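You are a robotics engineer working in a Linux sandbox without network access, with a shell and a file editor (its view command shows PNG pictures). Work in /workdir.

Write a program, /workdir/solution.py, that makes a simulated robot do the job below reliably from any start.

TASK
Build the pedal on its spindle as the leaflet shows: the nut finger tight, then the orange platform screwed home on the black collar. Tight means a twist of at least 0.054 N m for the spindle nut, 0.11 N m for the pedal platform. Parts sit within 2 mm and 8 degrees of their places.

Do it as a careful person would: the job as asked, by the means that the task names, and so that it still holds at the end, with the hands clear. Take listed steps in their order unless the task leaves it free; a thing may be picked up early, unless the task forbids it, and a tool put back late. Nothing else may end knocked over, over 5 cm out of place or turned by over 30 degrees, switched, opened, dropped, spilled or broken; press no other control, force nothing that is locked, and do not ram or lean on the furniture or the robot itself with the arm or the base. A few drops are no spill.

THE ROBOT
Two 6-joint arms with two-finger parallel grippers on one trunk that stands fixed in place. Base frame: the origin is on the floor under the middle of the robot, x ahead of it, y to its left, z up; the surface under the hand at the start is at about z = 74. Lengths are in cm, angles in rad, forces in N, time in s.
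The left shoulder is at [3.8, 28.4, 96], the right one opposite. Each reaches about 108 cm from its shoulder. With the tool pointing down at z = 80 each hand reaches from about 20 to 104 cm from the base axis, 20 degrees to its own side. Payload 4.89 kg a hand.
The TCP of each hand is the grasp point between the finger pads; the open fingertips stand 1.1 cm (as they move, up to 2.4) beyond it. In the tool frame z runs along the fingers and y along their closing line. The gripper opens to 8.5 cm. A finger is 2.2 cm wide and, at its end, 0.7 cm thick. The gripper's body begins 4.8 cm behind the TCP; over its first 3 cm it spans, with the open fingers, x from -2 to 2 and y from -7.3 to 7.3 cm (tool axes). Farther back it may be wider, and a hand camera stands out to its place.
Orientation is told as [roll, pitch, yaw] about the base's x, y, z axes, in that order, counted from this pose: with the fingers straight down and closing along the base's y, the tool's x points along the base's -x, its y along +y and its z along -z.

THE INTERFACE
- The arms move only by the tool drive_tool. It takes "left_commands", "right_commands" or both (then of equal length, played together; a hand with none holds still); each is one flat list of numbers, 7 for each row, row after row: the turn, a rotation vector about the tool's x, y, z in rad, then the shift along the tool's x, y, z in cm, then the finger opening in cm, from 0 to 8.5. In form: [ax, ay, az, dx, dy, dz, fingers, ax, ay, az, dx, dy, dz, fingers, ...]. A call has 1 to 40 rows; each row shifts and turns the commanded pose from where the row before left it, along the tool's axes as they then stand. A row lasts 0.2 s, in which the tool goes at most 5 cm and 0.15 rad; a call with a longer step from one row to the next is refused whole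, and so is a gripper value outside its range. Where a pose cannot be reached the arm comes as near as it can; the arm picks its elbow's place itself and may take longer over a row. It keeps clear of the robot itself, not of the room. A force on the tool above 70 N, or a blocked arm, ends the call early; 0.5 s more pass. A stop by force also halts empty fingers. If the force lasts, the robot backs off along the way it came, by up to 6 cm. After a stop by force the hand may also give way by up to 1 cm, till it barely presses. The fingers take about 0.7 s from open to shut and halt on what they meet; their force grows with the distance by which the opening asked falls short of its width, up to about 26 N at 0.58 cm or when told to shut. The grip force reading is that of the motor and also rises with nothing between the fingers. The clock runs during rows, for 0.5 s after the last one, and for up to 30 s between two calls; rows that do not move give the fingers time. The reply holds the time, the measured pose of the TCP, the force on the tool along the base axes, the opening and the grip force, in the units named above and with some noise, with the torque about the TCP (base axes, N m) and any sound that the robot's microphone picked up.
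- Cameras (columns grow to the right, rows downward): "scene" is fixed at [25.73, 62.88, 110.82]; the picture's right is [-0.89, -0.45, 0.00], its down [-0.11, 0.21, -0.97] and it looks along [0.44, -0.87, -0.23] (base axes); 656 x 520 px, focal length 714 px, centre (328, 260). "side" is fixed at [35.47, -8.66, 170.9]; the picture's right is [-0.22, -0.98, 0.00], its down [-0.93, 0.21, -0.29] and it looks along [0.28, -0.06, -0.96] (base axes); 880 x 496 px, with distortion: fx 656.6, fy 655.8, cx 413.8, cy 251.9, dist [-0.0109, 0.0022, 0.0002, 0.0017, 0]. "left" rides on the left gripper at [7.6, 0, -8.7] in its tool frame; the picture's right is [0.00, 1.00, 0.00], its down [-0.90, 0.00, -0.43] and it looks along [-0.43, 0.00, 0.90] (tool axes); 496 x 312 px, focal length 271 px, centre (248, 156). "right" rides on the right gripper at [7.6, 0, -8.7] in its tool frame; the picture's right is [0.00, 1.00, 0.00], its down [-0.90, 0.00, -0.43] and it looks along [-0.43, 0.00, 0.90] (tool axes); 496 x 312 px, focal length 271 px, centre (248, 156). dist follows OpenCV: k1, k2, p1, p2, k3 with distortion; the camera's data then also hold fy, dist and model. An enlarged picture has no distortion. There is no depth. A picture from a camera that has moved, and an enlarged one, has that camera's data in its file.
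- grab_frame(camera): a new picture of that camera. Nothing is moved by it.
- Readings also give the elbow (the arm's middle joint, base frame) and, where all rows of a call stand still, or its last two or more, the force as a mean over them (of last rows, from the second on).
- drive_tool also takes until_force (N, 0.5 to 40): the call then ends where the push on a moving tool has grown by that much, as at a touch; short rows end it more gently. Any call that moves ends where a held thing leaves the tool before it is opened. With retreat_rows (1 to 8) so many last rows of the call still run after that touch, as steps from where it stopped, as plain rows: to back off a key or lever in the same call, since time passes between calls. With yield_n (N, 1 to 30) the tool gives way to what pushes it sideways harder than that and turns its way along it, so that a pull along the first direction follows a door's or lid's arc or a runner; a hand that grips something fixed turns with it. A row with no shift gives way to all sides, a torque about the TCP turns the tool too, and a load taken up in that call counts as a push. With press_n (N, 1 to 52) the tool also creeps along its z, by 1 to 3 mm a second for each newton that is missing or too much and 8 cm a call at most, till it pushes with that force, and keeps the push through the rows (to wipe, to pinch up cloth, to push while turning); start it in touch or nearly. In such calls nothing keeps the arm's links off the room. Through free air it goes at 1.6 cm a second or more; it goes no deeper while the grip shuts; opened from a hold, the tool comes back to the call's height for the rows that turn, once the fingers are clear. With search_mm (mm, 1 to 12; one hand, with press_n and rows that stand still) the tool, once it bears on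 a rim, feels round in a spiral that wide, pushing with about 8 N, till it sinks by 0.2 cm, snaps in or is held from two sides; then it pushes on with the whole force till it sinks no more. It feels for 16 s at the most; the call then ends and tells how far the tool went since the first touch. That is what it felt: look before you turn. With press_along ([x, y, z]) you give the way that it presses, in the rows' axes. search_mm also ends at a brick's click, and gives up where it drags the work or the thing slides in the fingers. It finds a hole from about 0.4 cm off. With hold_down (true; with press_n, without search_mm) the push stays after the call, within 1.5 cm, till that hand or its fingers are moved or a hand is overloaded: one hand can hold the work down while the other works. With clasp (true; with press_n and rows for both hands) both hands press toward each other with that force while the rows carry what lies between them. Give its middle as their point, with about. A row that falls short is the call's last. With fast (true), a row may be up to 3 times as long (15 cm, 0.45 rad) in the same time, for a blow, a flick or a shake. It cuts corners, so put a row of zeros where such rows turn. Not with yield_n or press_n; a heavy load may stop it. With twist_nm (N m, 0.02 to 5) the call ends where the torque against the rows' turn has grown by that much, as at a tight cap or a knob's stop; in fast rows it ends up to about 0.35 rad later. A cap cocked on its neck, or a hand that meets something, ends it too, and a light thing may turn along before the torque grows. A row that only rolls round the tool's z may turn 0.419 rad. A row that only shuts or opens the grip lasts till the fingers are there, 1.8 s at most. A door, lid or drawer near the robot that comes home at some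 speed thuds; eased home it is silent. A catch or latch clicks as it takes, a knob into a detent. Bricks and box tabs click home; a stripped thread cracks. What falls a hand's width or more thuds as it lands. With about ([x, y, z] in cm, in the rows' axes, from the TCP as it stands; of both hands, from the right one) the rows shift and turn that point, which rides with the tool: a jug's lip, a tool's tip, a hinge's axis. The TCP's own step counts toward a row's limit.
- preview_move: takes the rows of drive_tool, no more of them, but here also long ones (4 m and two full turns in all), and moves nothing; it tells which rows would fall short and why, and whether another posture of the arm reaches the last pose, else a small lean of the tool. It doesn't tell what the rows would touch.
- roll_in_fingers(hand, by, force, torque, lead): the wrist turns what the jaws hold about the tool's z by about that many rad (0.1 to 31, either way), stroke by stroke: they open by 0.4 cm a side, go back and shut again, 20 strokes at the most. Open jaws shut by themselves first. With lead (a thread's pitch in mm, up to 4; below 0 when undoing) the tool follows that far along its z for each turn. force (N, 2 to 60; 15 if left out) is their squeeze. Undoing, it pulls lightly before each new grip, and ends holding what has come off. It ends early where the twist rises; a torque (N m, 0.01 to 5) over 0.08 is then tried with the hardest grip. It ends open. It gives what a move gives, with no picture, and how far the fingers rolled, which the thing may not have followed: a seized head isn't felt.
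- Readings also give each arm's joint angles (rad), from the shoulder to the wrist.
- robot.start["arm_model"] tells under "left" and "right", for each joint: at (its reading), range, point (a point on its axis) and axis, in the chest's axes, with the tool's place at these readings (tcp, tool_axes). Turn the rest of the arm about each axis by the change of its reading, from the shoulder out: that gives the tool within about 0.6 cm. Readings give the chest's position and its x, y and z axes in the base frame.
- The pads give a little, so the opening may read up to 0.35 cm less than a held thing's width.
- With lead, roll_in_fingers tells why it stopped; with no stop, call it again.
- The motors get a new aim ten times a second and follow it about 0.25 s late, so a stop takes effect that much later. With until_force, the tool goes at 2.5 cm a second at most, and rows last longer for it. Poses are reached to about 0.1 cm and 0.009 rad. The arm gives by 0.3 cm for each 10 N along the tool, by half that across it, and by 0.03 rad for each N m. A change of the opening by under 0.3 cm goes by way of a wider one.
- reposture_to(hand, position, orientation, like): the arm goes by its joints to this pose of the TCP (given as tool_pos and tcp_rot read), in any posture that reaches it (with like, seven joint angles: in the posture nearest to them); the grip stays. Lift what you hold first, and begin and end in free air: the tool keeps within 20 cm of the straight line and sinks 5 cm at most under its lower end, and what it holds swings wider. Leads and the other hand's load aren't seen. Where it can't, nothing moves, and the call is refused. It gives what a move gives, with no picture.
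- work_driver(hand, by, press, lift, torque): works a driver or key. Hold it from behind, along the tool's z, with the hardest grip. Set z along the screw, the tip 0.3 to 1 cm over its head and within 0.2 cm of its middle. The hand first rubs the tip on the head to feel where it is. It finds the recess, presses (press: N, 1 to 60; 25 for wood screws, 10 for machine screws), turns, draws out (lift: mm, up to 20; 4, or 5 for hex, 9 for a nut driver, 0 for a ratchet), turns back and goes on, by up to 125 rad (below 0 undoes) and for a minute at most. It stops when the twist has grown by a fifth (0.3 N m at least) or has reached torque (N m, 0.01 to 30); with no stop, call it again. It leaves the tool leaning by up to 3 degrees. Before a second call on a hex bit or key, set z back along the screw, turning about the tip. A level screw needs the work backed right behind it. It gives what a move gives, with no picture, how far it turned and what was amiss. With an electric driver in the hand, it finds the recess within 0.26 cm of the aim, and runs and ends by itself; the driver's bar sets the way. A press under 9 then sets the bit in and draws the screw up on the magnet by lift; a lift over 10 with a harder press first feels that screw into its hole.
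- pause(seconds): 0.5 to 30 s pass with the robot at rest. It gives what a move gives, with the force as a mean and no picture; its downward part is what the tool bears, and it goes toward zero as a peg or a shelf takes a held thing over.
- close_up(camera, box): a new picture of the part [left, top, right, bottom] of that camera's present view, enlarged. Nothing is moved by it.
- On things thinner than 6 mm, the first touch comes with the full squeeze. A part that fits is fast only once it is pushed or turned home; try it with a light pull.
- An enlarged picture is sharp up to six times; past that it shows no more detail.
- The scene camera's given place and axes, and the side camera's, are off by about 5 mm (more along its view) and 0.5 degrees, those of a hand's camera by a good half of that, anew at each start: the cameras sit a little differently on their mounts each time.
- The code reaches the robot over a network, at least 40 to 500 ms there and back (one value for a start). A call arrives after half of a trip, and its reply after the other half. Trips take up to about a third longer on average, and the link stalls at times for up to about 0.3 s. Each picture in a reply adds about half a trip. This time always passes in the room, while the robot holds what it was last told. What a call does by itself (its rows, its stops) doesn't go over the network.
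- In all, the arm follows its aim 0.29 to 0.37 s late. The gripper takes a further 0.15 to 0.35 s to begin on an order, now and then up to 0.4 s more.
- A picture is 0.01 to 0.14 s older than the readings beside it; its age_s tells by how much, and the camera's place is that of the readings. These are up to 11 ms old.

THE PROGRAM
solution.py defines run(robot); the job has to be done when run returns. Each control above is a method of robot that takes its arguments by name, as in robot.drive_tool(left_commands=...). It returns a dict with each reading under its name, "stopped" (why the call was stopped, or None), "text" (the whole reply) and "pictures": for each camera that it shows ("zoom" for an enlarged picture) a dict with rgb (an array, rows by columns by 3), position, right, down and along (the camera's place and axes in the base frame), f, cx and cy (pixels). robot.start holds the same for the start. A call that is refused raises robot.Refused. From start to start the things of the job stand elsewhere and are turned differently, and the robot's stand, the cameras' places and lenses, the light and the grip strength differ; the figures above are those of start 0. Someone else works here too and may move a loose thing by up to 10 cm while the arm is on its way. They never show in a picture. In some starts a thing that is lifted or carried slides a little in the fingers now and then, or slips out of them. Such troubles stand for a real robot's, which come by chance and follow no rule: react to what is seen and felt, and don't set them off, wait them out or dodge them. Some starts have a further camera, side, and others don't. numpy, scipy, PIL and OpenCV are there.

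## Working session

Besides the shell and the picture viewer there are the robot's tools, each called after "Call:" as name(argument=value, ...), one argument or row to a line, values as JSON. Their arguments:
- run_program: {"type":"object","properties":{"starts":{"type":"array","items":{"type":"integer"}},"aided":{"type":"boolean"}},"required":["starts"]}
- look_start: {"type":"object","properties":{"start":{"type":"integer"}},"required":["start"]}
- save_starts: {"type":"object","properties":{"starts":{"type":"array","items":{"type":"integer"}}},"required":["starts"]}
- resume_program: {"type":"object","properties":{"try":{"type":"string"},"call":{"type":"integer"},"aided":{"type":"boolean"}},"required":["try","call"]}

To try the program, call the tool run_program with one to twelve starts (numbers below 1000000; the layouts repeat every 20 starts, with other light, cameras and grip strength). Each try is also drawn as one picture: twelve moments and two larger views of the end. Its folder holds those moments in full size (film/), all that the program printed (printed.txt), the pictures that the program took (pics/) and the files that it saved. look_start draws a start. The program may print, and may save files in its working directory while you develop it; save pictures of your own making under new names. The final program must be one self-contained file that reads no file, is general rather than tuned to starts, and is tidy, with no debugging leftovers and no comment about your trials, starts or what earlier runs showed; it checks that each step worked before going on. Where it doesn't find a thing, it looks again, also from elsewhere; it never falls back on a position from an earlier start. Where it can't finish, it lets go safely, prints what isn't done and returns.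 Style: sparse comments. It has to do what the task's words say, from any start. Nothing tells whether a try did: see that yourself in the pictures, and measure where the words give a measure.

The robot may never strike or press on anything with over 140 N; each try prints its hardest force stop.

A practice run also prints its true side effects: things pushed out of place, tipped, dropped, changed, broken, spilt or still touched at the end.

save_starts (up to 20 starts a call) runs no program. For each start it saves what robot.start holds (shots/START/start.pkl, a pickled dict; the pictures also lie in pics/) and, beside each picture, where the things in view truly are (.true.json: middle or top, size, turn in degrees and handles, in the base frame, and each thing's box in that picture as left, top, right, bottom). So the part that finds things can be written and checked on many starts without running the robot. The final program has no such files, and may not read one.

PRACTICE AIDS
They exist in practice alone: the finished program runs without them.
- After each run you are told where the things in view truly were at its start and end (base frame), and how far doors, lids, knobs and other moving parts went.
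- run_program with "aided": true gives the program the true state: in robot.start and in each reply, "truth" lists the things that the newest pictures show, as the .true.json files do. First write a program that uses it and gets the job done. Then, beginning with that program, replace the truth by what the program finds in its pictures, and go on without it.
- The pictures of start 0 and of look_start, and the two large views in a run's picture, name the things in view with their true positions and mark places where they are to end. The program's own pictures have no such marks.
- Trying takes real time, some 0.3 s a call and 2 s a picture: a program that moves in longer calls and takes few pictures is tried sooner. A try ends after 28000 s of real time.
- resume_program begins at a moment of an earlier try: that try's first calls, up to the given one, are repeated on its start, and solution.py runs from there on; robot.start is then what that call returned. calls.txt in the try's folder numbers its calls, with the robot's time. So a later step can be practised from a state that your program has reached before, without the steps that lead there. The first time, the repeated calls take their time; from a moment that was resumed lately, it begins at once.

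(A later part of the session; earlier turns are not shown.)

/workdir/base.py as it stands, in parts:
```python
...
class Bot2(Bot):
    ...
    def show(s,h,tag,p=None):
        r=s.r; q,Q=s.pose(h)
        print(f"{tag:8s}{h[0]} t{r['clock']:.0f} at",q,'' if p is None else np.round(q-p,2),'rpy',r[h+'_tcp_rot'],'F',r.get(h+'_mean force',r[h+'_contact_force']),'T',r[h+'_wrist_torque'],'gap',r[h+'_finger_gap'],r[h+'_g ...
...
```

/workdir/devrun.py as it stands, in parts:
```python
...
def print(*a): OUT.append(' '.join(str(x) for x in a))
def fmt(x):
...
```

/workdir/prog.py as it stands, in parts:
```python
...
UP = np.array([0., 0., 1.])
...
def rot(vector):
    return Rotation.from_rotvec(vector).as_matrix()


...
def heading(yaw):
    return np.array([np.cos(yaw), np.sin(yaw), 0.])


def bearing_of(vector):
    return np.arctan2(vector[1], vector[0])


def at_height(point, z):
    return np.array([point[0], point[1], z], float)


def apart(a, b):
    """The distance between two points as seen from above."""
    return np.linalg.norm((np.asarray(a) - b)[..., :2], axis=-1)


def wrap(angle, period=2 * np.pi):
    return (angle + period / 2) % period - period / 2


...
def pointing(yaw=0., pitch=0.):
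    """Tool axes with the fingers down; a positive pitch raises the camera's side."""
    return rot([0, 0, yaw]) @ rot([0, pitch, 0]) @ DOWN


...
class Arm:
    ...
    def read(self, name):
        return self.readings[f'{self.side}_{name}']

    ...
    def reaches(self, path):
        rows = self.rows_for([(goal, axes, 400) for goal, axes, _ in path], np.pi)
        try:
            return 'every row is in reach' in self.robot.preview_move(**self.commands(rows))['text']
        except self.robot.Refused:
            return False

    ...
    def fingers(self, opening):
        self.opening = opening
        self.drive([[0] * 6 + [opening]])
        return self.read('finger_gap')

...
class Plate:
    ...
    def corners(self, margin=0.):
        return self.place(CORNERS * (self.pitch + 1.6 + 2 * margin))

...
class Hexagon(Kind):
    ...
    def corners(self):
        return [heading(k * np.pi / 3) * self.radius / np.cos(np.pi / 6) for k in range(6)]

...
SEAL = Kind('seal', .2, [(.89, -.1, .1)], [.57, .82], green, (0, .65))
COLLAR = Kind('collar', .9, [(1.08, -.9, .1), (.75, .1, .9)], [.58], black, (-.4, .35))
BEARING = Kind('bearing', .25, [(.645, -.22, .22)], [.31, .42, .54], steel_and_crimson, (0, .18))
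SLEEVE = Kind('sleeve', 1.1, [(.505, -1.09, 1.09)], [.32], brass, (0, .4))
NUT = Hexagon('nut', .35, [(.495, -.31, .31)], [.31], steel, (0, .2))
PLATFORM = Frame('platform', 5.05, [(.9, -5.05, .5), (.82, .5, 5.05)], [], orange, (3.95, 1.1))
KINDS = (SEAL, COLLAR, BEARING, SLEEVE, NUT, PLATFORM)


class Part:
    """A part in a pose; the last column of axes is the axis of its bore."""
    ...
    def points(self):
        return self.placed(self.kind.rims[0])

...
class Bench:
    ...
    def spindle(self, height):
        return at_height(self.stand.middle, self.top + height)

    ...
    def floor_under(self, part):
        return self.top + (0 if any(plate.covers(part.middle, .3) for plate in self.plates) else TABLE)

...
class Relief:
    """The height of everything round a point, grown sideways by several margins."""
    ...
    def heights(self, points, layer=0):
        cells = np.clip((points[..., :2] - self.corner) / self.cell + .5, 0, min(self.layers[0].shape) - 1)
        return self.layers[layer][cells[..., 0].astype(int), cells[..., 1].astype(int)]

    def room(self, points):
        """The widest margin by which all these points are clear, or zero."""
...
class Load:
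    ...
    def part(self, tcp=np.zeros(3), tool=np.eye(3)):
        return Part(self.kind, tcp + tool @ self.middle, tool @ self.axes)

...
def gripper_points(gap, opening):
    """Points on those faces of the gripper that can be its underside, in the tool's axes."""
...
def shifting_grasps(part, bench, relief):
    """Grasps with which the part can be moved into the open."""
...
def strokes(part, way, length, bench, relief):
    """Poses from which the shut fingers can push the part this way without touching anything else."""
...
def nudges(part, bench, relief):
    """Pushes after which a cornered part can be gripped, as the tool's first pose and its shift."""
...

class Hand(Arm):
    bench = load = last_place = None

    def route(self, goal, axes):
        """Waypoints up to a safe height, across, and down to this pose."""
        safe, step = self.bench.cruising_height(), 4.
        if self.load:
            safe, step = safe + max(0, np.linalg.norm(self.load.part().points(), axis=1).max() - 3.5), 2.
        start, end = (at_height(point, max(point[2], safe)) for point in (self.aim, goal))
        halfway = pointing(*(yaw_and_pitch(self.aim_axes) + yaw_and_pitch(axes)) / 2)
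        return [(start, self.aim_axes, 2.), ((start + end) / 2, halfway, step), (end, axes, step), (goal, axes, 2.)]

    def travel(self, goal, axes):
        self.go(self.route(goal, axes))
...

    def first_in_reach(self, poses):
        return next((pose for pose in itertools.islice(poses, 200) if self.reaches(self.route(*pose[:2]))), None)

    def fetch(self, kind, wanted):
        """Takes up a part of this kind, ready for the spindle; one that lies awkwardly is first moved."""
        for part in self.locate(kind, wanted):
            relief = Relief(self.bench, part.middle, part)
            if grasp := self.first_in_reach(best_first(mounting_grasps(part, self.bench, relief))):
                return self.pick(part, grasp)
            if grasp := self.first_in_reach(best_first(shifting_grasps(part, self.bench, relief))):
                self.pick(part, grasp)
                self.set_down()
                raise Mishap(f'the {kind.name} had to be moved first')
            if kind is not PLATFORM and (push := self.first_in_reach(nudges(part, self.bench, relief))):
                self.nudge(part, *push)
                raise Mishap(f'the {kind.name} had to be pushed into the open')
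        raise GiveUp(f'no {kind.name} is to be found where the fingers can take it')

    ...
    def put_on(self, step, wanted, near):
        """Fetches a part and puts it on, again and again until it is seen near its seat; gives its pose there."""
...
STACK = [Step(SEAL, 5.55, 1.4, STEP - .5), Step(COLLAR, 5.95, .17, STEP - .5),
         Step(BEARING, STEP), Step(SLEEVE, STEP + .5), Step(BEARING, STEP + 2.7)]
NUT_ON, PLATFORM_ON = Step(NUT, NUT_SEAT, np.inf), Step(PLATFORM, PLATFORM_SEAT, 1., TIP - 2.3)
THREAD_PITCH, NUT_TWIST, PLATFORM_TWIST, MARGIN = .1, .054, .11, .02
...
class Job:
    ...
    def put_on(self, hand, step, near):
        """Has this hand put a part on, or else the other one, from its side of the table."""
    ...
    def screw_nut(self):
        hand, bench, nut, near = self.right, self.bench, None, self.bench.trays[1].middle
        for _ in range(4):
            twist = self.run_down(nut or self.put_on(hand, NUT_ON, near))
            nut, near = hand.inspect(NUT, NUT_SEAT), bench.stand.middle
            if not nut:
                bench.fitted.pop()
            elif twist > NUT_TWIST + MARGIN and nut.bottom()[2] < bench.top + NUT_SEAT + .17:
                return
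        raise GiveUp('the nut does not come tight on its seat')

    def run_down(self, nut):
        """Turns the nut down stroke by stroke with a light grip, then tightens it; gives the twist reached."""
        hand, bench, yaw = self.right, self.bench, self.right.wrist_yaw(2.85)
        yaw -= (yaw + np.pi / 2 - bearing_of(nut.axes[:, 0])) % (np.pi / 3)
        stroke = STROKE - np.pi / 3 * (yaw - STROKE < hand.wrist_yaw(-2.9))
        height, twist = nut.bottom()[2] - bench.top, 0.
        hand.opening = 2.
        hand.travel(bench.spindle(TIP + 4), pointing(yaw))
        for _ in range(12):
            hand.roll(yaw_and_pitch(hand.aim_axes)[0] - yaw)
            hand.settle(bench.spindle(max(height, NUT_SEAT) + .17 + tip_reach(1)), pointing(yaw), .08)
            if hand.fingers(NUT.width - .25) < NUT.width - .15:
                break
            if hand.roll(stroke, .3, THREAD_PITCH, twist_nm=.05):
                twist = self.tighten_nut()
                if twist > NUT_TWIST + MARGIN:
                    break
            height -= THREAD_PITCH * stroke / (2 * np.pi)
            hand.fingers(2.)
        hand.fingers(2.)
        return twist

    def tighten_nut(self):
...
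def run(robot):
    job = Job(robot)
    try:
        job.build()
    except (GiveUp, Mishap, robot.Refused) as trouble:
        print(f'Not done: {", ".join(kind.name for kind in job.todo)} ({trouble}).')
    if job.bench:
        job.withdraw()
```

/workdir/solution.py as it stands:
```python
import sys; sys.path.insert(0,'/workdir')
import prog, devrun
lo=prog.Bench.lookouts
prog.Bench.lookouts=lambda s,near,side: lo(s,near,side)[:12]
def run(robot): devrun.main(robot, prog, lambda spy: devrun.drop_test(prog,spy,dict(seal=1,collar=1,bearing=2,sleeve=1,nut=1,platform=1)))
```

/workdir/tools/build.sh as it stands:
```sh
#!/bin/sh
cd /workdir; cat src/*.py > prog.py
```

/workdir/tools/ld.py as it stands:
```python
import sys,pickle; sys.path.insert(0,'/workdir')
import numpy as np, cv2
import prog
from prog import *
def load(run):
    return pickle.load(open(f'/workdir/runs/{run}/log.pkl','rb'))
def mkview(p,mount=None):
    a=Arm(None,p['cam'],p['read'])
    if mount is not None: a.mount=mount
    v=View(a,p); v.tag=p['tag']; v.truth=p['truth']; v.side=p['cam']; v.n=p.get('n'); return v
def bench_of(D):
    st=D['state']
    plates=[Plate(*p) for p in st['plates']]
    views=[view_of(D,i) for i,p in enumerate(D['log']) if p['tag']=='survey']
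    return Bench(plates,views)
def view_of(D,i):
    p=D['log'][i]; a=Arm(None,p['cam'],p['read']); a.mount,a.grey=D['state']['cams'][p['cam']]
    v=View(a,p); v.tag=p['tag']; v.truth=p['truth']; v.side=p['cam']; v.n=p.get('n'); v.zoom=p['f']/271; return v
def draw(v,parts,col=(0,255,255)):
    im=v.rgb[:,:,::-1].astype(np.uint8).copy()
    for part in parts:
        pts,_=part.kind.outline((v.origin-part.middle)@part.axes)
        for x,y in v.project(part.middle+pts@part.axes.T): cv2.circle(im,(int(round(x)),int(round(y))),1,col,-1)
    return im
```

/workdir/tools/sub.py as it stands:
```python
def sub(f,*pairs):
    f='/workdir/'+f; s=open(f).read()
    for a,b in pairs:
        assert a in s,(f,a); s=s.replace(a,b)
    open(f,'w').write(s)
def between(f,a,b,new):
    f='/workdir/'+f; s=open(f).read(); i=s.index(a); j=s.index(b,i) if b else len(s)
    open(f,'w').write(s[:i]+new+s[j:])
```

View /workdir/view/a.png

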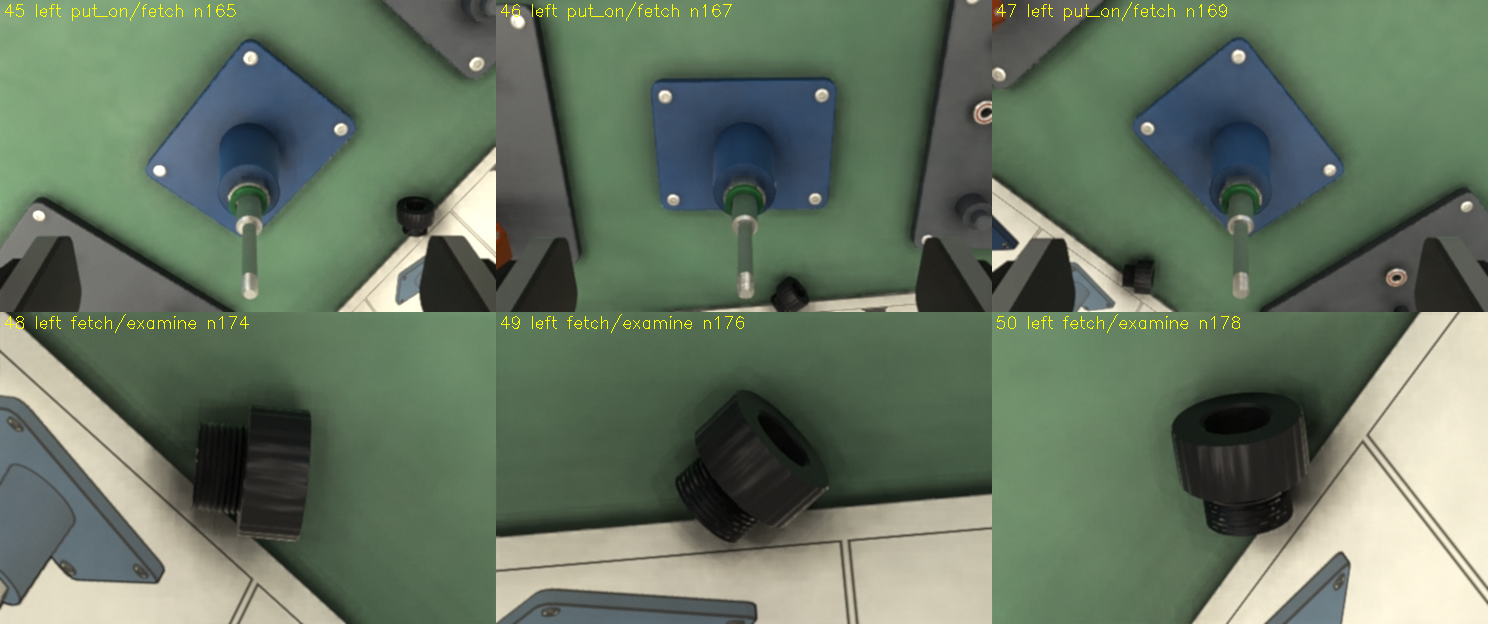

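```bash
cd /workdir; python - <<'E'
import sys; sys.path.insert(0,'tools')
from sub import *
between('src/60_grasps.py','def strokes(','def nudges(','''def strokes(part, way, length, bench, relief):
    """Poses from which the shut fingertips can push the part this way without touching anything else."""
    outline, gripper, leans = part.points(), gripper_points(0, 0), (0, -.25, .25, -.5, .5)
    for turn, pitch, roll in itertools.product(np.arange(4) * np.pi / 2, leans, leans):
        axes = pointing(wrap(bearing_of(way) + turn), pitch) @ rot([roll, 0, 0])
        tcp = at_height(part.middle, bench.floor_under(part) + .12 - (gripper @ axes[2]).min())
        body = gripper @ axes.T
        tips = body[(tcp[2] + body[:, 2] < outline[:, 2].max() + .1) & (gripper[:, 2] > 0)]
        tcp -= at_height(tips.mean(0), 0)
        tcp += way * ((outline @ way).min() - ((tcp + tips) @ way).max() - .25)
        if all(relief.room(tcp + body + way * pushed) for pushed in np.arange(0, length + .3, .3)):
            yield tcp, axes


''')
E
sh tools/build.sh; grep -n -A3 "def nudges" prog.py; cat > /tmp/t2.py <<'E'
import sys,time; sys.path.insert(0,'/workdir/tools')
from ld import *
from devrun import fmt
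def case(run,kind,mid,yaw,nf):
    D=load(run); b=bench_of(D); b.fitted=[Part(s.kind,b.spindle(s.seat+s.kind.half),np.eye(3)) for s in STACK[:nf]]
    p=Part(kind,mid,rot(UP*np.radians(yaw))@rot([0,np.pi/2,0])); b.loose=[p]; R=Relief(b,p.middle,p); t=time.process_time()
    print('grasp',next(shifting_grasps(p,b,R),None))
    for n in itertools.islice(nudges(p,b,R),3): print(fmt(n[0]),fmt(n[1]),np.arcsin(n[1][2,1]).round(2),n[2].round(1))
    core=(p.points()+p.middle)/2
    for a in range(0,360,15):
        w=heading(np.radians(a)); print(a,int(all(R.room(core+w*d) for d in np.arange(.3,4,.3))),len(list(strokes(p,w,3,b,R))),end=' | ')
    print(time.process_time()-t)
case('038_start28',SLEEVE,[59.45,12.54,74.58],30,3)
case('038_start20',COLLAR,[79.73,-9.16,75.07],-45,1)
E
python /tmp/t2.py
```

```text
1117:def nudges(part, bench, relief):
1118-    """Pushes after which a cornered part can be gripped, as the tool's first pose and its shift."""
1119-    core = (part.points() + part.middle) / 2
1120-    for length, way in itertools.product((3, 6, 9), map(heading, np.linspace(np.pi, 3 * np.pi, 24, endpoint=False))):
grasp None
[61.99, 12.54, 76.6] yp(-3.14,0.00) 0.0 [-6.  0.  0.]
[62.24, 13.19, 76.84] yp(-1.57,-0.50) 0.0 [-6.  0.  0.]
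[61.9, 13.08, 76.92] yp(-1.45,-0.52) 0.22 [-6.  0.  0.]
0 1 14 | 15 0 0 | 30 0 0 | 45 0 0 | 60 0 0 | 75 0 0 | 90 0 0 | 105 0 0 | 120 0 0 | 135 0 0 | 150 0 0 | 165 0 0 | 180 1 14 | 195 1 0 | 210 1 0 | 225 1 0 | 240 1 0 | 255 1 0 | 270 1 0 | 285 1 0 | 300 1 0 | 315 1 0 | 330 1 0 | 345 1 0 | 5.126050421
grasp None
0 0 0 | 15 0 0 | 30 0 0 | 45 0 0 | 60 0 0 | 75 0 0 | 90 1 0 | 105 1 0 | 120 1 0 | 135 1 0 | 150 1 0 | 165 1 0 | 180 1 0 | 195 1 0 | 210 1 0 | 225 1 0 | 240 1 0 | 255 1 0 | 270 1 0 | 285 0 0 | 300 0 0 | 315 0 0 | 330 0 0 | 345 0 0 | 2.362224843000001
```

```bash
cd /workdir; cat > /tmp/t3.py <<'E'
import sys,time; sys.path.insert(0,'/workdir/tools')
from ld import *
from devrun import fmt
D=load('038_start20'); b=bench_of(D); b.fitted=[Part(s.kind,b.spindle(s.seat+s.kind.half),np.eye(3)) for s in STACK[:1]]
p=Part(COLLAR,[79.73,-9.16,75.07],rot(UP*np.radians(-45))@rot([0,np.pi/2,0])); b.loose=[p]; R=Relief(b,p.middle,p)
outline,gripper=p.points(),gripper_points(0,0); out=[]
for wa in (90,105,120,240,255,270):
  way=heading(np.radians(wa))
  for turn,pitch,roll in itertools.product(np.arange(8)*np.pi/4,np.arange(-.6,.61,.15),np.arange(-.45,.46,.15)):
    axes=pointing(wrap(bearing_of(way)+turn),pitch)@rot([roll,0,0])
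    tcp=at_height(p.middle,b.floor_under(p)+.12-(gripper@axes[2]).min()); body=gripper@axes.T
    tips=body[(tcp[2]+body[:,2]<outline[:,2].max()+.1)&(gripper[:,2]>0)]
    tcp-=at_height(tips.mean(0),0); tcp+=way*((outline@way).min()-((tcp+tips)@way).max()-.25)
    worst=(-9,)
    for d in (0,1,2,3):
        q=tcp+body+way*d; v=R.heights(q)-q[:,2]; i=v.argmax(); worst=max(worst,(round(float(v[i]),2),gripper[i].round(1).tolist(),q[i].round(1).tolist()))
    out.append((worst,wa,round(turn,2),round(pitch,2),round(roll,2)))
for o in sorted(out)[:25]: print(o)
E
python /tmp/t3.py
```

```text
((0.88, [-1.1, -0.6, 2.4], [80.6, -5.2, 74.6]), 270, np.float64(3.14), np.float64(0.3), np.float64(0.45))
((0.88, [1.1, 0.6, 2.4], [80.6, -5.2, 74.6]), 270, np.float64(0.0), np.float64(-0.3), np.float64(-0.45))
((0.91, [-1.1, -0.6, 2.4], [80.6, -5.3, 74.6]), 270, np.float64(3.14), np.float64(0.45), np.float64(0.45))
((0.91, [1.1, 0.6, 2.4], [80.6, -5.3, 74.6]), 270, np.float64(0.0), np.float64(-0.45), np.float64(-0.45))
((0.95, [-1.1, -0.6, 2.4], [80.6, -5.4, 74.6]), 270, np.float64(3.14), np.float64(0.6), np.float64(0.45))
((0.97, [-1.1, 0.7, 2.4], [81.2, -9.2, 75.1]), 90, np.float64(4.71), np.float64(-0.45), np.float64(0.45))
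((1.0, [-1.1, -0.7, 2.4], [80.7, -5.3, 74.5]), 270, np.float64(3.14), np.float64(0.15), np.float64(0.3))
((1.0, [1.1, 0.7, 2.4], [80.7, -5.3, 74.5]), 270, np.float64(0.0), np.float64(-0.15), np.float64(-0.3))
((1.09, [-0.6, -1.4, 1.7], [81.6, -11.1, 75.5]), 105, np.float64(0.0), np.float64(0.45), np.float64(0.3))
((1.09, [-0.6, -1.4, 1.7], [81.6, -10.9, 75.5]), 105, np.float64(0.0), np.float64(0.3), np.float64(0.3))
((1.09, [0.6, 1.4, 1.7], [81.6, -11.1, 75.5]), 105, np.float64(3.14), np.float64(-0.45), np.float64(-0.3))
((1.09, [0.6, 1.4, 1.7], [81.6, -10.9, 75.5]), 105, np.float64(3.14), np.float64(-0.3), np.float64(-0.3))
((1.12, [-1.0, -0.7, 2.4], [81.1, -9.1, 74.9]), 90, np.float64(5.5), np.float64(-0.3), np.float64(0.15))
((1.12, [-1.0, 0.7, 2.4], [81.1, -6.1, 75.4]), 270, np.float64(0.79), np.float64(-0.6), np.float64(-0.15))
((1.12, [1.0, -0.7, 2.4], [81.1, -6.1, 75.4]), 270, np.float64(3.93), np.float64(0.6), np.float64(0.15))
((1.12, [1.0, 0.7, 2.4], [81.1, -9.1, 74.9]), 90, np.float64(2.36), np.float64(0.3), np.float64(-0.15))
((1.21, [-1.1, 0.7, 2.4], [81.2, -5.8, 75.3]), 270, np.float64(1.57), np.float64(-0.6), np.float64(0.3))
((1.21, [-1.0, 0.7, 2.4], [81.6, -12.5, 74.8]), 105, np.float64(3.14), np.float64(-0.15), np.float64(-0.3))
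((1.21, [1.0, -0.7, 2.4], [81.6, -12.5, 74.8]), 105, np.float64(0.0), np.float64(0.15), np.float64(0.3))
((1.21, [1.1, -0.7, 2.4], [81.2, -5.8, 75.3]), 270, np.float64(4.71), np.float64(0.6), np.float64(-0.3))
((1.23, [-1.1, 0.6, 2.4], [81.1, -9.6, 74.8]), 90, np.float64(3.93), np.float64(-0.15), np.float64(-0.3))
((1.23, [1.1, -0.6, 2.4], [81.1, -9.6, 74.8]), 90, np.float64(0.79), np.float64(0.15), np.float64(0.3))
((1.28, [-1.1, -0.7, 2.4], [81.1, -8.9, 74.8]), 90, np.float64(5.5), np.float64(-0.3), np.float64(-0.0))
((1.28, [-1.1, 0.7, 2.4], [81.1, -9.2, 74.8]), 90, np.float64(4.71), np.float64(-0.3), np.float64(0.45))
((1.3, [-1.0, 0.7, 2.4], [81.1, -6.3, 75.3]), 270, np.float64(0.79), np.float64(-0.6), np.float64(-0.0))
```

```bash
cd /workdir; for f in runs/0{2,3}*_start*/trace.txt; do grep -H "RAISED Mishap stopped in row.*held thing" $f | sed -E 's/runs\/([0-9]+_start[0-9]+)\/trace.txt:(n[0-9]+) +([lr]\.[a-z_]+)\((<[a-z]+)?.*stopped in row ([0-9]+).*/\1 \2 \3\4 row\5/' ; done | awk '{k=$1" "$2; if(k!=p) print; p=k}' | column -c 200
```

```text
bash: column: command not found
```

```bash
cd /workdir; for f in runs/0{1,2,3}*_start*/trace.txt; do grep -H "RAISED Mishap stopped in row.*held thing" $f | sed -E 's/runs\/([0-9]+_start[0-9]+)\/trace.txt:(n[0-9]+) +([lr]\.[a-z_]+)\((<[a-z]+)?.*stopped in row ([0-9]+).*/\1 \2 \3\4 row\5/' ; done | awk '{k=$1" "$2; if(k!=p) print; p=k}' | cut -c1-70 | paste - - -
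```

```text
025_start0 n375 r.pick<platform row10	025_start1 n111 l.pick<collar row6	030_start12 n242 l.set_down row23
030_start12 n441 l.set_down row25	030_start3 n213 l.set_down row28	runs/031_start11/trace.txt:n541 screw_platform() RAISED Mishap stopped
032_start14 n216 r.bring_over_spindle row9	033_start6 n187 l.bring_over_spindle row19	036_start80 n240 l.bring_over_spindle row21
036_start88 n433 r.pick<platform row10	036_start89 n429 r.pick<platform row10	037_start1 n281 l.bring_over_spindle row12
037_start10 n138 l.bring_over_spindle row16	037_start6 n259 l.bring_over_spindle row17	038_start24 n331 l.bring_over_spindle row13
038_start24 n555 l.bring_over_spindle row19	038_start27 n628 l.bring_over_spindle row21	038_start32 n120 l.bring_over_spindle row13
038_start32 n333 l.bring_over_spindle row12	038_start32 n600 l.bring_over_spindle row8	
```

```bash
cd /workdir; python - <<'E'
import sys; sys.path.insert(0,'tools')
from sub import *
sub('src/70_hand.py',("""    def first_in_reach(self, poses):
        return next((pose for pose in itertools.islice(poses, 200) if self.reaches(self.route(*pose[:2]))), None)
""","""    def choose(self, poses):
        \"\"\"The first of these poses that is in reach and has not been tried twice already.\"\"\"
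        def fresh(pose):
            return sum(apart(pose[0], tcp) < .3 and np.allclose(pose[1], axes, atol=.2) for tcp, axes in self.tried) < 2
        for pose in itertools.islice(filter(fresh, poses), 200):
            if self.reaches(self.route(*pose[:2])):
                self.tried.append(pose[:2])
                return pose
        return None
"""),("""class Hand(Arm):
    bench = load = last_place = None
""","""class Hand(Arm):
    def __init__(self, robot, side, readings):
        super().__init__(robot, side, readings)
        self.bench = self.load = self.last_place = None
        self.tried = []
"""))
s=open('src/70_hand.py').read().replace('self.first_in_reach(','self.choose('); open('src/70_hand.py','w').write(s)
E
sh tools/build.sh; awk 'length>120{print FILENAME": "FNR}' prog.py; cat > /tmp/unused.py <<'E'
import ast,re,collections
src=open('/workdir/prog.py').read(); t=ast.parse(src)
names=collections.Counter(re.findall(r'[A-Za-z_]\w*',re.sub(r'""".*?"""|#.*','',src)))
for n in ast.walk(t):
    if isinstance(n,(ast.FunctionDef,ast.ClassDef)) and names[n.name]<2: print('def',n.name)
    if isinstance(n,(ast.Import,ast.ImportFrom)):
        for a in n.names:
            if names[(a.asname or a.name)]<2: print('import',a.name)
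    if isinstance(n,ast.Name) and isinstance(n.ctx,ast.Store) and names[n.id]<2: print('name',n.id,n.lineno)
    if isinstance(n,ast.Attribute) and isinstance(n.ctx,ast.Store) and names[n.attr]<2: print('attr',n.attr,n.lineno)
    if isinstance(n,ast.FunctionDef):
        loads={m.id for m in ast.walk(n) if isinstance(m,ast.Name) and isinstance(m.ctx,ast.Load)}
        for m in ast.walk(n):
            if isinstance(m,ast.Name) and isinstance(m.ctx,ast.Store) and m.id not in loads and m.id!='_': print('local',n.name,m.id)
        for a in n.args.args:
            if a.arg not in loads and a.arg!='self': print('arg',n.name,a.arg)
E
python /tmp/unused.py; grep -n -B3 '^# ----' prog.py | cut -c1-80
```

```text
arg green light
arg brass light
arg crimson light
arg orange light
def run
name KINDS 602
25-    """The job cannot be carried on."""
26-
27-
28:# ---- Geometry
--
83-    cv2.fillConvexPoly(image, cv2.convexHull((pixels * 16).round().astype(np.
84-
85-
86:# ---- The arm, its gripper and its camera
--
299-        return np.dstack([light, tint]).astype(np.float32)
300-
301-
302:# ---- The stand and the trays, found by their corner screws
--
458-    arm.grey = np.median(np.log(np.concatenate(samples) + 4), 0)
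459-
460-
461:# ---- The parts, and fitting their outlines to pictures
--
774-    return ringed and plausible(part, views)
775-
776-
777:# ---- What stands on the table; the heights here count from the top of the 
--
946-    return parts
947-
948-
949:# ---- Choosing grasps
--
1142-                yield tcp, axes
1143-
1144-
1145:# ---- What a hand can do at the bench
--
1457-        return highest
1458-
1459-
1460:# ---- The job
```

```bash
cd /workdir; python - <<'E'
import sys; sys.path.insert(0,'tools')
from sub import *
sub('src/40_parts.py',("KINDS = (SEAL, COLLAR, BEARING, SLEEVE, NUT, PLATFORM)\n",""))
sub('tools/ld.py',("def load(run):","KINDS=(SEAL,COLLAR,BEARING,SLEEVE,NUT,PLATFORM)\ndef load(run):"))
sub('src/80_job.py',("""            twist = self.run_down(nut or self.put_on(hand, NUT_ON, near))
            nut, near""","""            nut, twist = nut or self.put_on(hand, NUT_ON, near), 0.
            with contextlib.suppress(Mishap):
                twist = self.run_down(nut)
            hand.fingers(2.)
            nut, near"""),
("""            height -= THREAD_PITCH * stroke / (2 * np.pi)
            hand.fingers(2.)
        hand.fingers(2.)
        return twist
""","""            height -= THREAD_PITCH * stroke / (2 * np.pi)
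            hand.fingers(2.)
        return twist
"""),
("    except (GiveUp, Mishap, robot.Refused) as trouble:\n        print","    except Exception as trouble:\n        print"))
E
sh tools/build.sh; grep -c '"""' prog.py; grep -n -B1 '"""' prog.py | grep -v '^--' | sed -E 's/^[0-9]+[-:] *//' | paste - - | sed -E 's/\(.*\):\t/ /' | cut -c1-150 | sed -n 2,200p
```

```text
101
"""A step went otherwise than planned; it may be tried again."""	class GiveUp(Exception):
"""The job cannot be carried on."""	def apart(a, b):
"""The distance between two points as seen from above."""	def circle(radius, height):
"""Points round the z axis, and the steps between them."""	def pointing(yaw=0., pitch=0.):
"""Tool axes with the fingers down; a positive pitch raises the camera's side."""	def viewpoint(point, axes, distance):
"""Where the TCP has to be for the camera to look straight at this point."""	def wrist_height(tcp, axes):
"""How high the forearm ends if the tool leans straight away from the robot."""	def tip_reach(gap):
"""How far the fingertips stand beyond the TCP at this opening."""	def finger_boxes(gap, opening):
"""The x, y and z ranges, in the tool's axes, that one finger sweeps between two openings."""	class Arm:
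"""One arm; keeps track of the commanded pose from which the rows count."""	def rows_for(self, path, turn_step=.14):
"""Rows through these waypoints, with shifts in the tenths of a mm that the robot works in."""	def follow(self, path, **options):
"""Drives through (position, axes, step) waypoints; returns why it stopped, if it did."""	def go(self, path):
"""Follows a path through free air, and makes sure that the tool has arrived."""	def settle(self, goal, axes, within=.045):
"""Comes closer to a pose than one move does; slight leans get the joints off their dead spots."""	def feel(self, goal, force, step=.2, axes=None):
"""Moves toward the goal until the tool meets this force; tells whether it did."""	def repose(self, goal, axes, like):
"""Goes to a pose by the joints, in the posture nearest to these joint angles."""	class View:
"""A hand camera's picture with the pose that the hand had."""	def past_fingers(self, margin=.3):
"""One where the hand's own fingers do not block the view, else zero."""	def tones(self):
"""Per pixel: log lightness, and red and blue against green, all counted from the trays' grey."""	def find_screws(view):
"""Places of bright, screw-sized dots on an even, darker ground."""	def centre_screw(view, guess):
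"""The pixel at the middle of the screw head near this place, or None if its rim is not whole."""	class Plate:
"""A plate that is screwed to the table at its four corners."""	def find_plates(view):
"""Every plate of which this view shows at least three screws, as (screws seen, plate)."""	def best_plate(sightings, name, near=None):
"""The plate of this name that was seen most often and most fully."""	def calibrate(arms, views, plates):
"""Fits the two cameras' mounts and the plates' places to the screws in these views."""	def balance_colours(arm, views, trays):
"""Takes the colour that the trays have in this arm's camera as its neutral grey."""	class Kind:
"""A sort of turned part: cylinders (radius, from, to) along its axis, and circles on its two end faces."""	def stances(self):
"""The ways in which such a part may rest."""	def outline(self, eye):
"""The edges seen from this point in the part's axes, as points and short tangents."""	class Hexagon(Kind):
"""A nut; its x axis runs through two corners of its outline, and the fingers close along that line."""	class Frame(Kind):
"""The platform: an eight-sided frame with a cross bar round a hub; its x axis is square to the frame."""	def pieces(self):
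"""Short stretches of the hub and of the frame's bars, each as the outlines of its two ends."""	class Part:
"""A part in a pose; the last column of axes is the axis of its bore."""	class Edges:
"""The strength and direction of a view's edges, blurred by so many cm at this point."""	def expect(self, part):
"""The part's visible edge points in its own axes, their doubled directions, and their whole length."""	def best_shift(part, edges, shifts):
"""The part moved by whichever of these shifts fits best."""	def refine(part, edges, freedoms, step=.06):
"""Fits the part to the edges; freedoms are rows of shift and turn along which it may move."""	def sift(guesses, views, spot, reach, grain):
"""The likeliest of these poses, each moved over the ground to where it fits best."""	def fit_part(kind, spot, views, bench):
"""The pose of a part of this kind that best explains the views, near the first view's ray to this spot."""	def fit_on_spindle(kind, seat, rise, views
"""The pose of a part that stands on this seat, or has got stuck up to so far above it, maybe askew."""	def colour_shares(part, views, colour):
"""How much of the part's outline is filled with this colour, in each view."""	def convincing(part, views):
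"""Whether close views bear the part out; a bearing has to show its thin red ring."""	class Bench:
"""The fixtures, the loose parts last seen, the parts on the spindle, and whatever else takes up room."""	def map_ground(self, views):
"""Two maps: how high clutter may rise where all views miss the table, and how far open ground extends."""	def lookouts(self, near, side):
"""Places to look at in turn, from this one outward, so as to cover the open ground on one side."""	def floors_near(self, spot, peg_within=0.):
"""The heights at which a part near this spot may rest."""	def allows(self, part):
"""Whether a loose part can be here: on open ground, and neither sunk nor afloat."""	def shapes(self, without=None):
"""Convex obstacles, each as some points on it."""	def update(self, kinds, views):
"""Looks for parts of these kinds in the views, and forgets those that the views should have shown."""	class Relief:
"""The height of everything round a point, grown sideways by several margins."""	def room(self, points):
"""The widest margin by which all these points are clear, or zero."""	def colour_spots(kind, view, bench):
"""Places on the table or the plates where this view shows a part-sized patch of the kind's colour."""	def detect(kinds, views, bench):
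"""The loose parts of these kinds that the views show."""	class Load:
"""A part in the fingers, in the tool's axes."""	def upright_at(self, point, yaw):
"""The tool's pose that holds the part upright with its lower end at this point."""	def purchase(self):
"""How well the pads cover the lines along which they touch the part; one is plenty."""	def setting_down(self):
"""The tool's best axes for setting the part down, after a mark for how well that goes; upright is best."""	def resting_axes(self):
"""The tool's axes for setting the part down; a platform that is not held upright is laid flat."""	def gripper_points(gap, opening):
"""Points on those faces of the gripper that can be its underside, in the tool's axes."""	def closings(part, step):
"""The yaws at which the fingers close squarely on the part, each with the part's width that way."""	def tcp_for(point, axes, width, aside, depth, flo
"""The TCP that has this point so far aside and so far behind the tips, or as deep as the floor lets."""	def clear_grasps(tcp, axes, width, relief, sw
"""The grasps at this pose that touch nothing else, each with a mark for the room that it leaves."""	def upright_grasps(part, bench, relief):
"""Grasps from straight above on a part that stands upright."""	def piece_grasps(part, pieces, bench, relief):
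"""Grasps across any of these stretches of a fallen platform."""	def mounting_grasps(part, bench, relief):
"""Grasps with which the part can go straight onto the spindle; a fallen platform is taken through its frame."""	def shifting_grasps(part, bench, reli
"""Grasps with which the part can be moved into the open."""	def strokes(part, way, length, bench, relief):
"""Poses from which the shut fingertips can push the part this way without touching anything else."""	def nudges(part, bench, relief):
"""Pushes after which a cornered part can be gripped, as the tool's first pose and its shift."""	def free_places(load, near, bench, relief):
"""Poses, nearest first, at which the load can be let go on open, level ground well away from any edge."""	def route(self, goal, axes):
"""Waypoints up to a safe height, across, and down to this pose."""	def wrist_yaw(self, turn):
"""The yaw over the spindle at which the wrist is turned so far from the middle of its range."""	def glance(self, point, zoom, distance=27.):
"""Up to three pictures of this point, from sides on which nothing stands in the way."""	def examine(self, rough):
"""Measures a part from close by; gives None if it turns out to be none."""	def locate(self, kind, wanted):
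"""Yields the loose parts of this kind, looking farther and farther round the place where one should be."""	def grip(self, width, slack=.25):
"""Shuts the fingers gently on a part of this width."""	def take(self, part, grasp, back=UP):
"""Goes down over the part, as far as planned or until the fingertips touch, and grips it."""	def retake(self, part):
"""Grips a part that has got stuck on the spindle, in line with its own axis."""	def let_go(self):
"""Opens the fingers a little and draws them back."""	def set_down(self):
"""Sets what the hand holds down on open ground in front of the plates."""	def recover(self):
"""Empties the hand after a mishap."""	def nudge(self, part, tcp, axes, shift):
"""Pushes a part along the ground with the fingers shut."""	def choose(self, poses):
"""The first of these poses that is in reach and has not been tried twice already."""	def fetch(self, kind, wanted):
"""Takes up a part of this kind, ready for the spindle; one that lies awkwardly is first moved."""	def bring_over_spindle(self):
"""Holds the load upright over the spindle's tip; a leaning hand comes from its own side."""	def search(self, width, force=8.):
"""Presses the load down, feeling round in a spiral this wide (mm) if it bears on a rim."""	def slide_on(self, below):
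"""Lowers the load down the spindle until it bears on something under this height."""	def start_thread(self):
"""Sets the nut on the spindle's tip and turns it, until a light pull shows that the thread has caught."""	def inspect(self, kind, lowest):
"""The part of this kind that sits on the spindle at this height or above, if there is one."""	def put_on(self, step, wanted, near):
"""Fetches a part and puts it on, again and again until it is seen near its seat; gives its pose there."""	def roll(self, angle, step=.4, lead=0., **o
"""Turns about the tool's z, sinking by lead for each turn; tells why it stopped, if it did."""	def twist(self, readings=5):
"""The mean twist with which the tool is tightening."""	def tighten(self, goal, most, step=.04):
"""Turns on in small steps until the twist has reached the goal; gives the highest twist on the way."""	def survey(self):
"""Both cameras tour the plates, which gives their places and the cameras' exact mounts."""	def put_on(self, hand, step, near):
"""Has this hand put a part on, or else the other one, from its side of the table."""	def run_down(self, nut):
"""Turns the nut down stroke by stroke with a light grip, then tightens it; gives the twist reached."""	def hold_collar(self):
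"""The left hand takes the collar from the side, under the platform's frame; gives the way back."""	def grip_hub(self, platform, turn):
"""The right hand takes the top of the platform's hub, with its wrist turned up to so far."""	def screw_home(self, platform):
"""Screws the platform onto the held collar by half turns; gives the twist reached."""	def align(self, platform):
"""Spins the finished pedal until its frame lies along the stand, as in the leaflet."""	def withdraw(self):
"""Lets go of whatever is held and takes both hands away."""	
```

```bash
cd /workdir; python - <<'E'
import re,glob
drop=["The distance between two points as seen from above.","How far the fingertips stand beyond the TCP at this opening.",
"Goes to a pose by the joints, in the posture nearest to these joint angles.","A hand camera's picture with the pose that the hand had.",
"A plate that is screwed to the table at its four corners.","The plate of this name that was seen most often and most fully.",
"The ways in which such a part may rest.","The part moved by whichever of these shifts fits best.",
"How much of the part's outline is filled with this colour, in each view.","The heights at which a part near this spot may rest.",
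"The loose parts of these kinds that the views show.","Grasps from straight above on a part that stands upright.",
"Waypoints up to a safe height, across, and down to this pose.","Shuts the fingers gently on a part of this width.",
"Opens the fingers a little and draws them back.","Sets what the hand holds down on open ground in front of the plates.",
"Empties the hand after a mishap.","Pushes a part along the ground with the fingers shut.","The mean twist with which the tool is tightening.",
"Lets go of whatever is held and takes both hands away.","Follows a path through free air, and makes sure that the tool has arrived.",
"Where the TCP has to be for the camera to look straight at this point.","Places of bright, screw-sized dots on an even, darker ground.",
"Places on the table or the plates where this view shows a part-sized patch of the kind's colour.",
"Grasps across any of these stretches of a fallen platform.","Measures a part from close by; gives None if it turns out to be none.",
"Goes down over the part, as far as planned or until the fingertips touch, and grips it.",
"Lowers the load down the spindle until it bears on something under this height.",
"The likeliest of these poses, each moved over the ground to where it fits best.","Grasps with which the part can be moved into the open.",
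"Looks for parts of these kinds in the views, and forgets those that the views should have shown.",
"The first of these poses that is in reach and has not been tried twice already."]
for f in glob.glob('src/*.py'):
    s=open(f).read()
    for d in drop:
        s,n=re.subn(r'\n *"""'+re.escape(d)+r'"""\n(\n(?=    def ))?','\n',s)
    s=s.replace("under the platform's frame; gives the way back.","under the platform's frame.")
    open(f,'w').write(s)
E
sh tools/build.sh; grep -c '"""' prog.py; wc -l prog.py; python -c "import prog"; grep -n -A2 '^class Plate\|^class View' prog.py; cp prog.py solution.py; cp prog.py keep/v3.py
```

```text
69
1652 prog.py
239:class View:
240-    table_tint = np.array([-.25, -.25])
241-
--
348:class Plate:
349-    def __init__(self, name, middle, yaw):
350-        self.name, self.middle, self.yaw = name, np.array(middle, float), yaw
```

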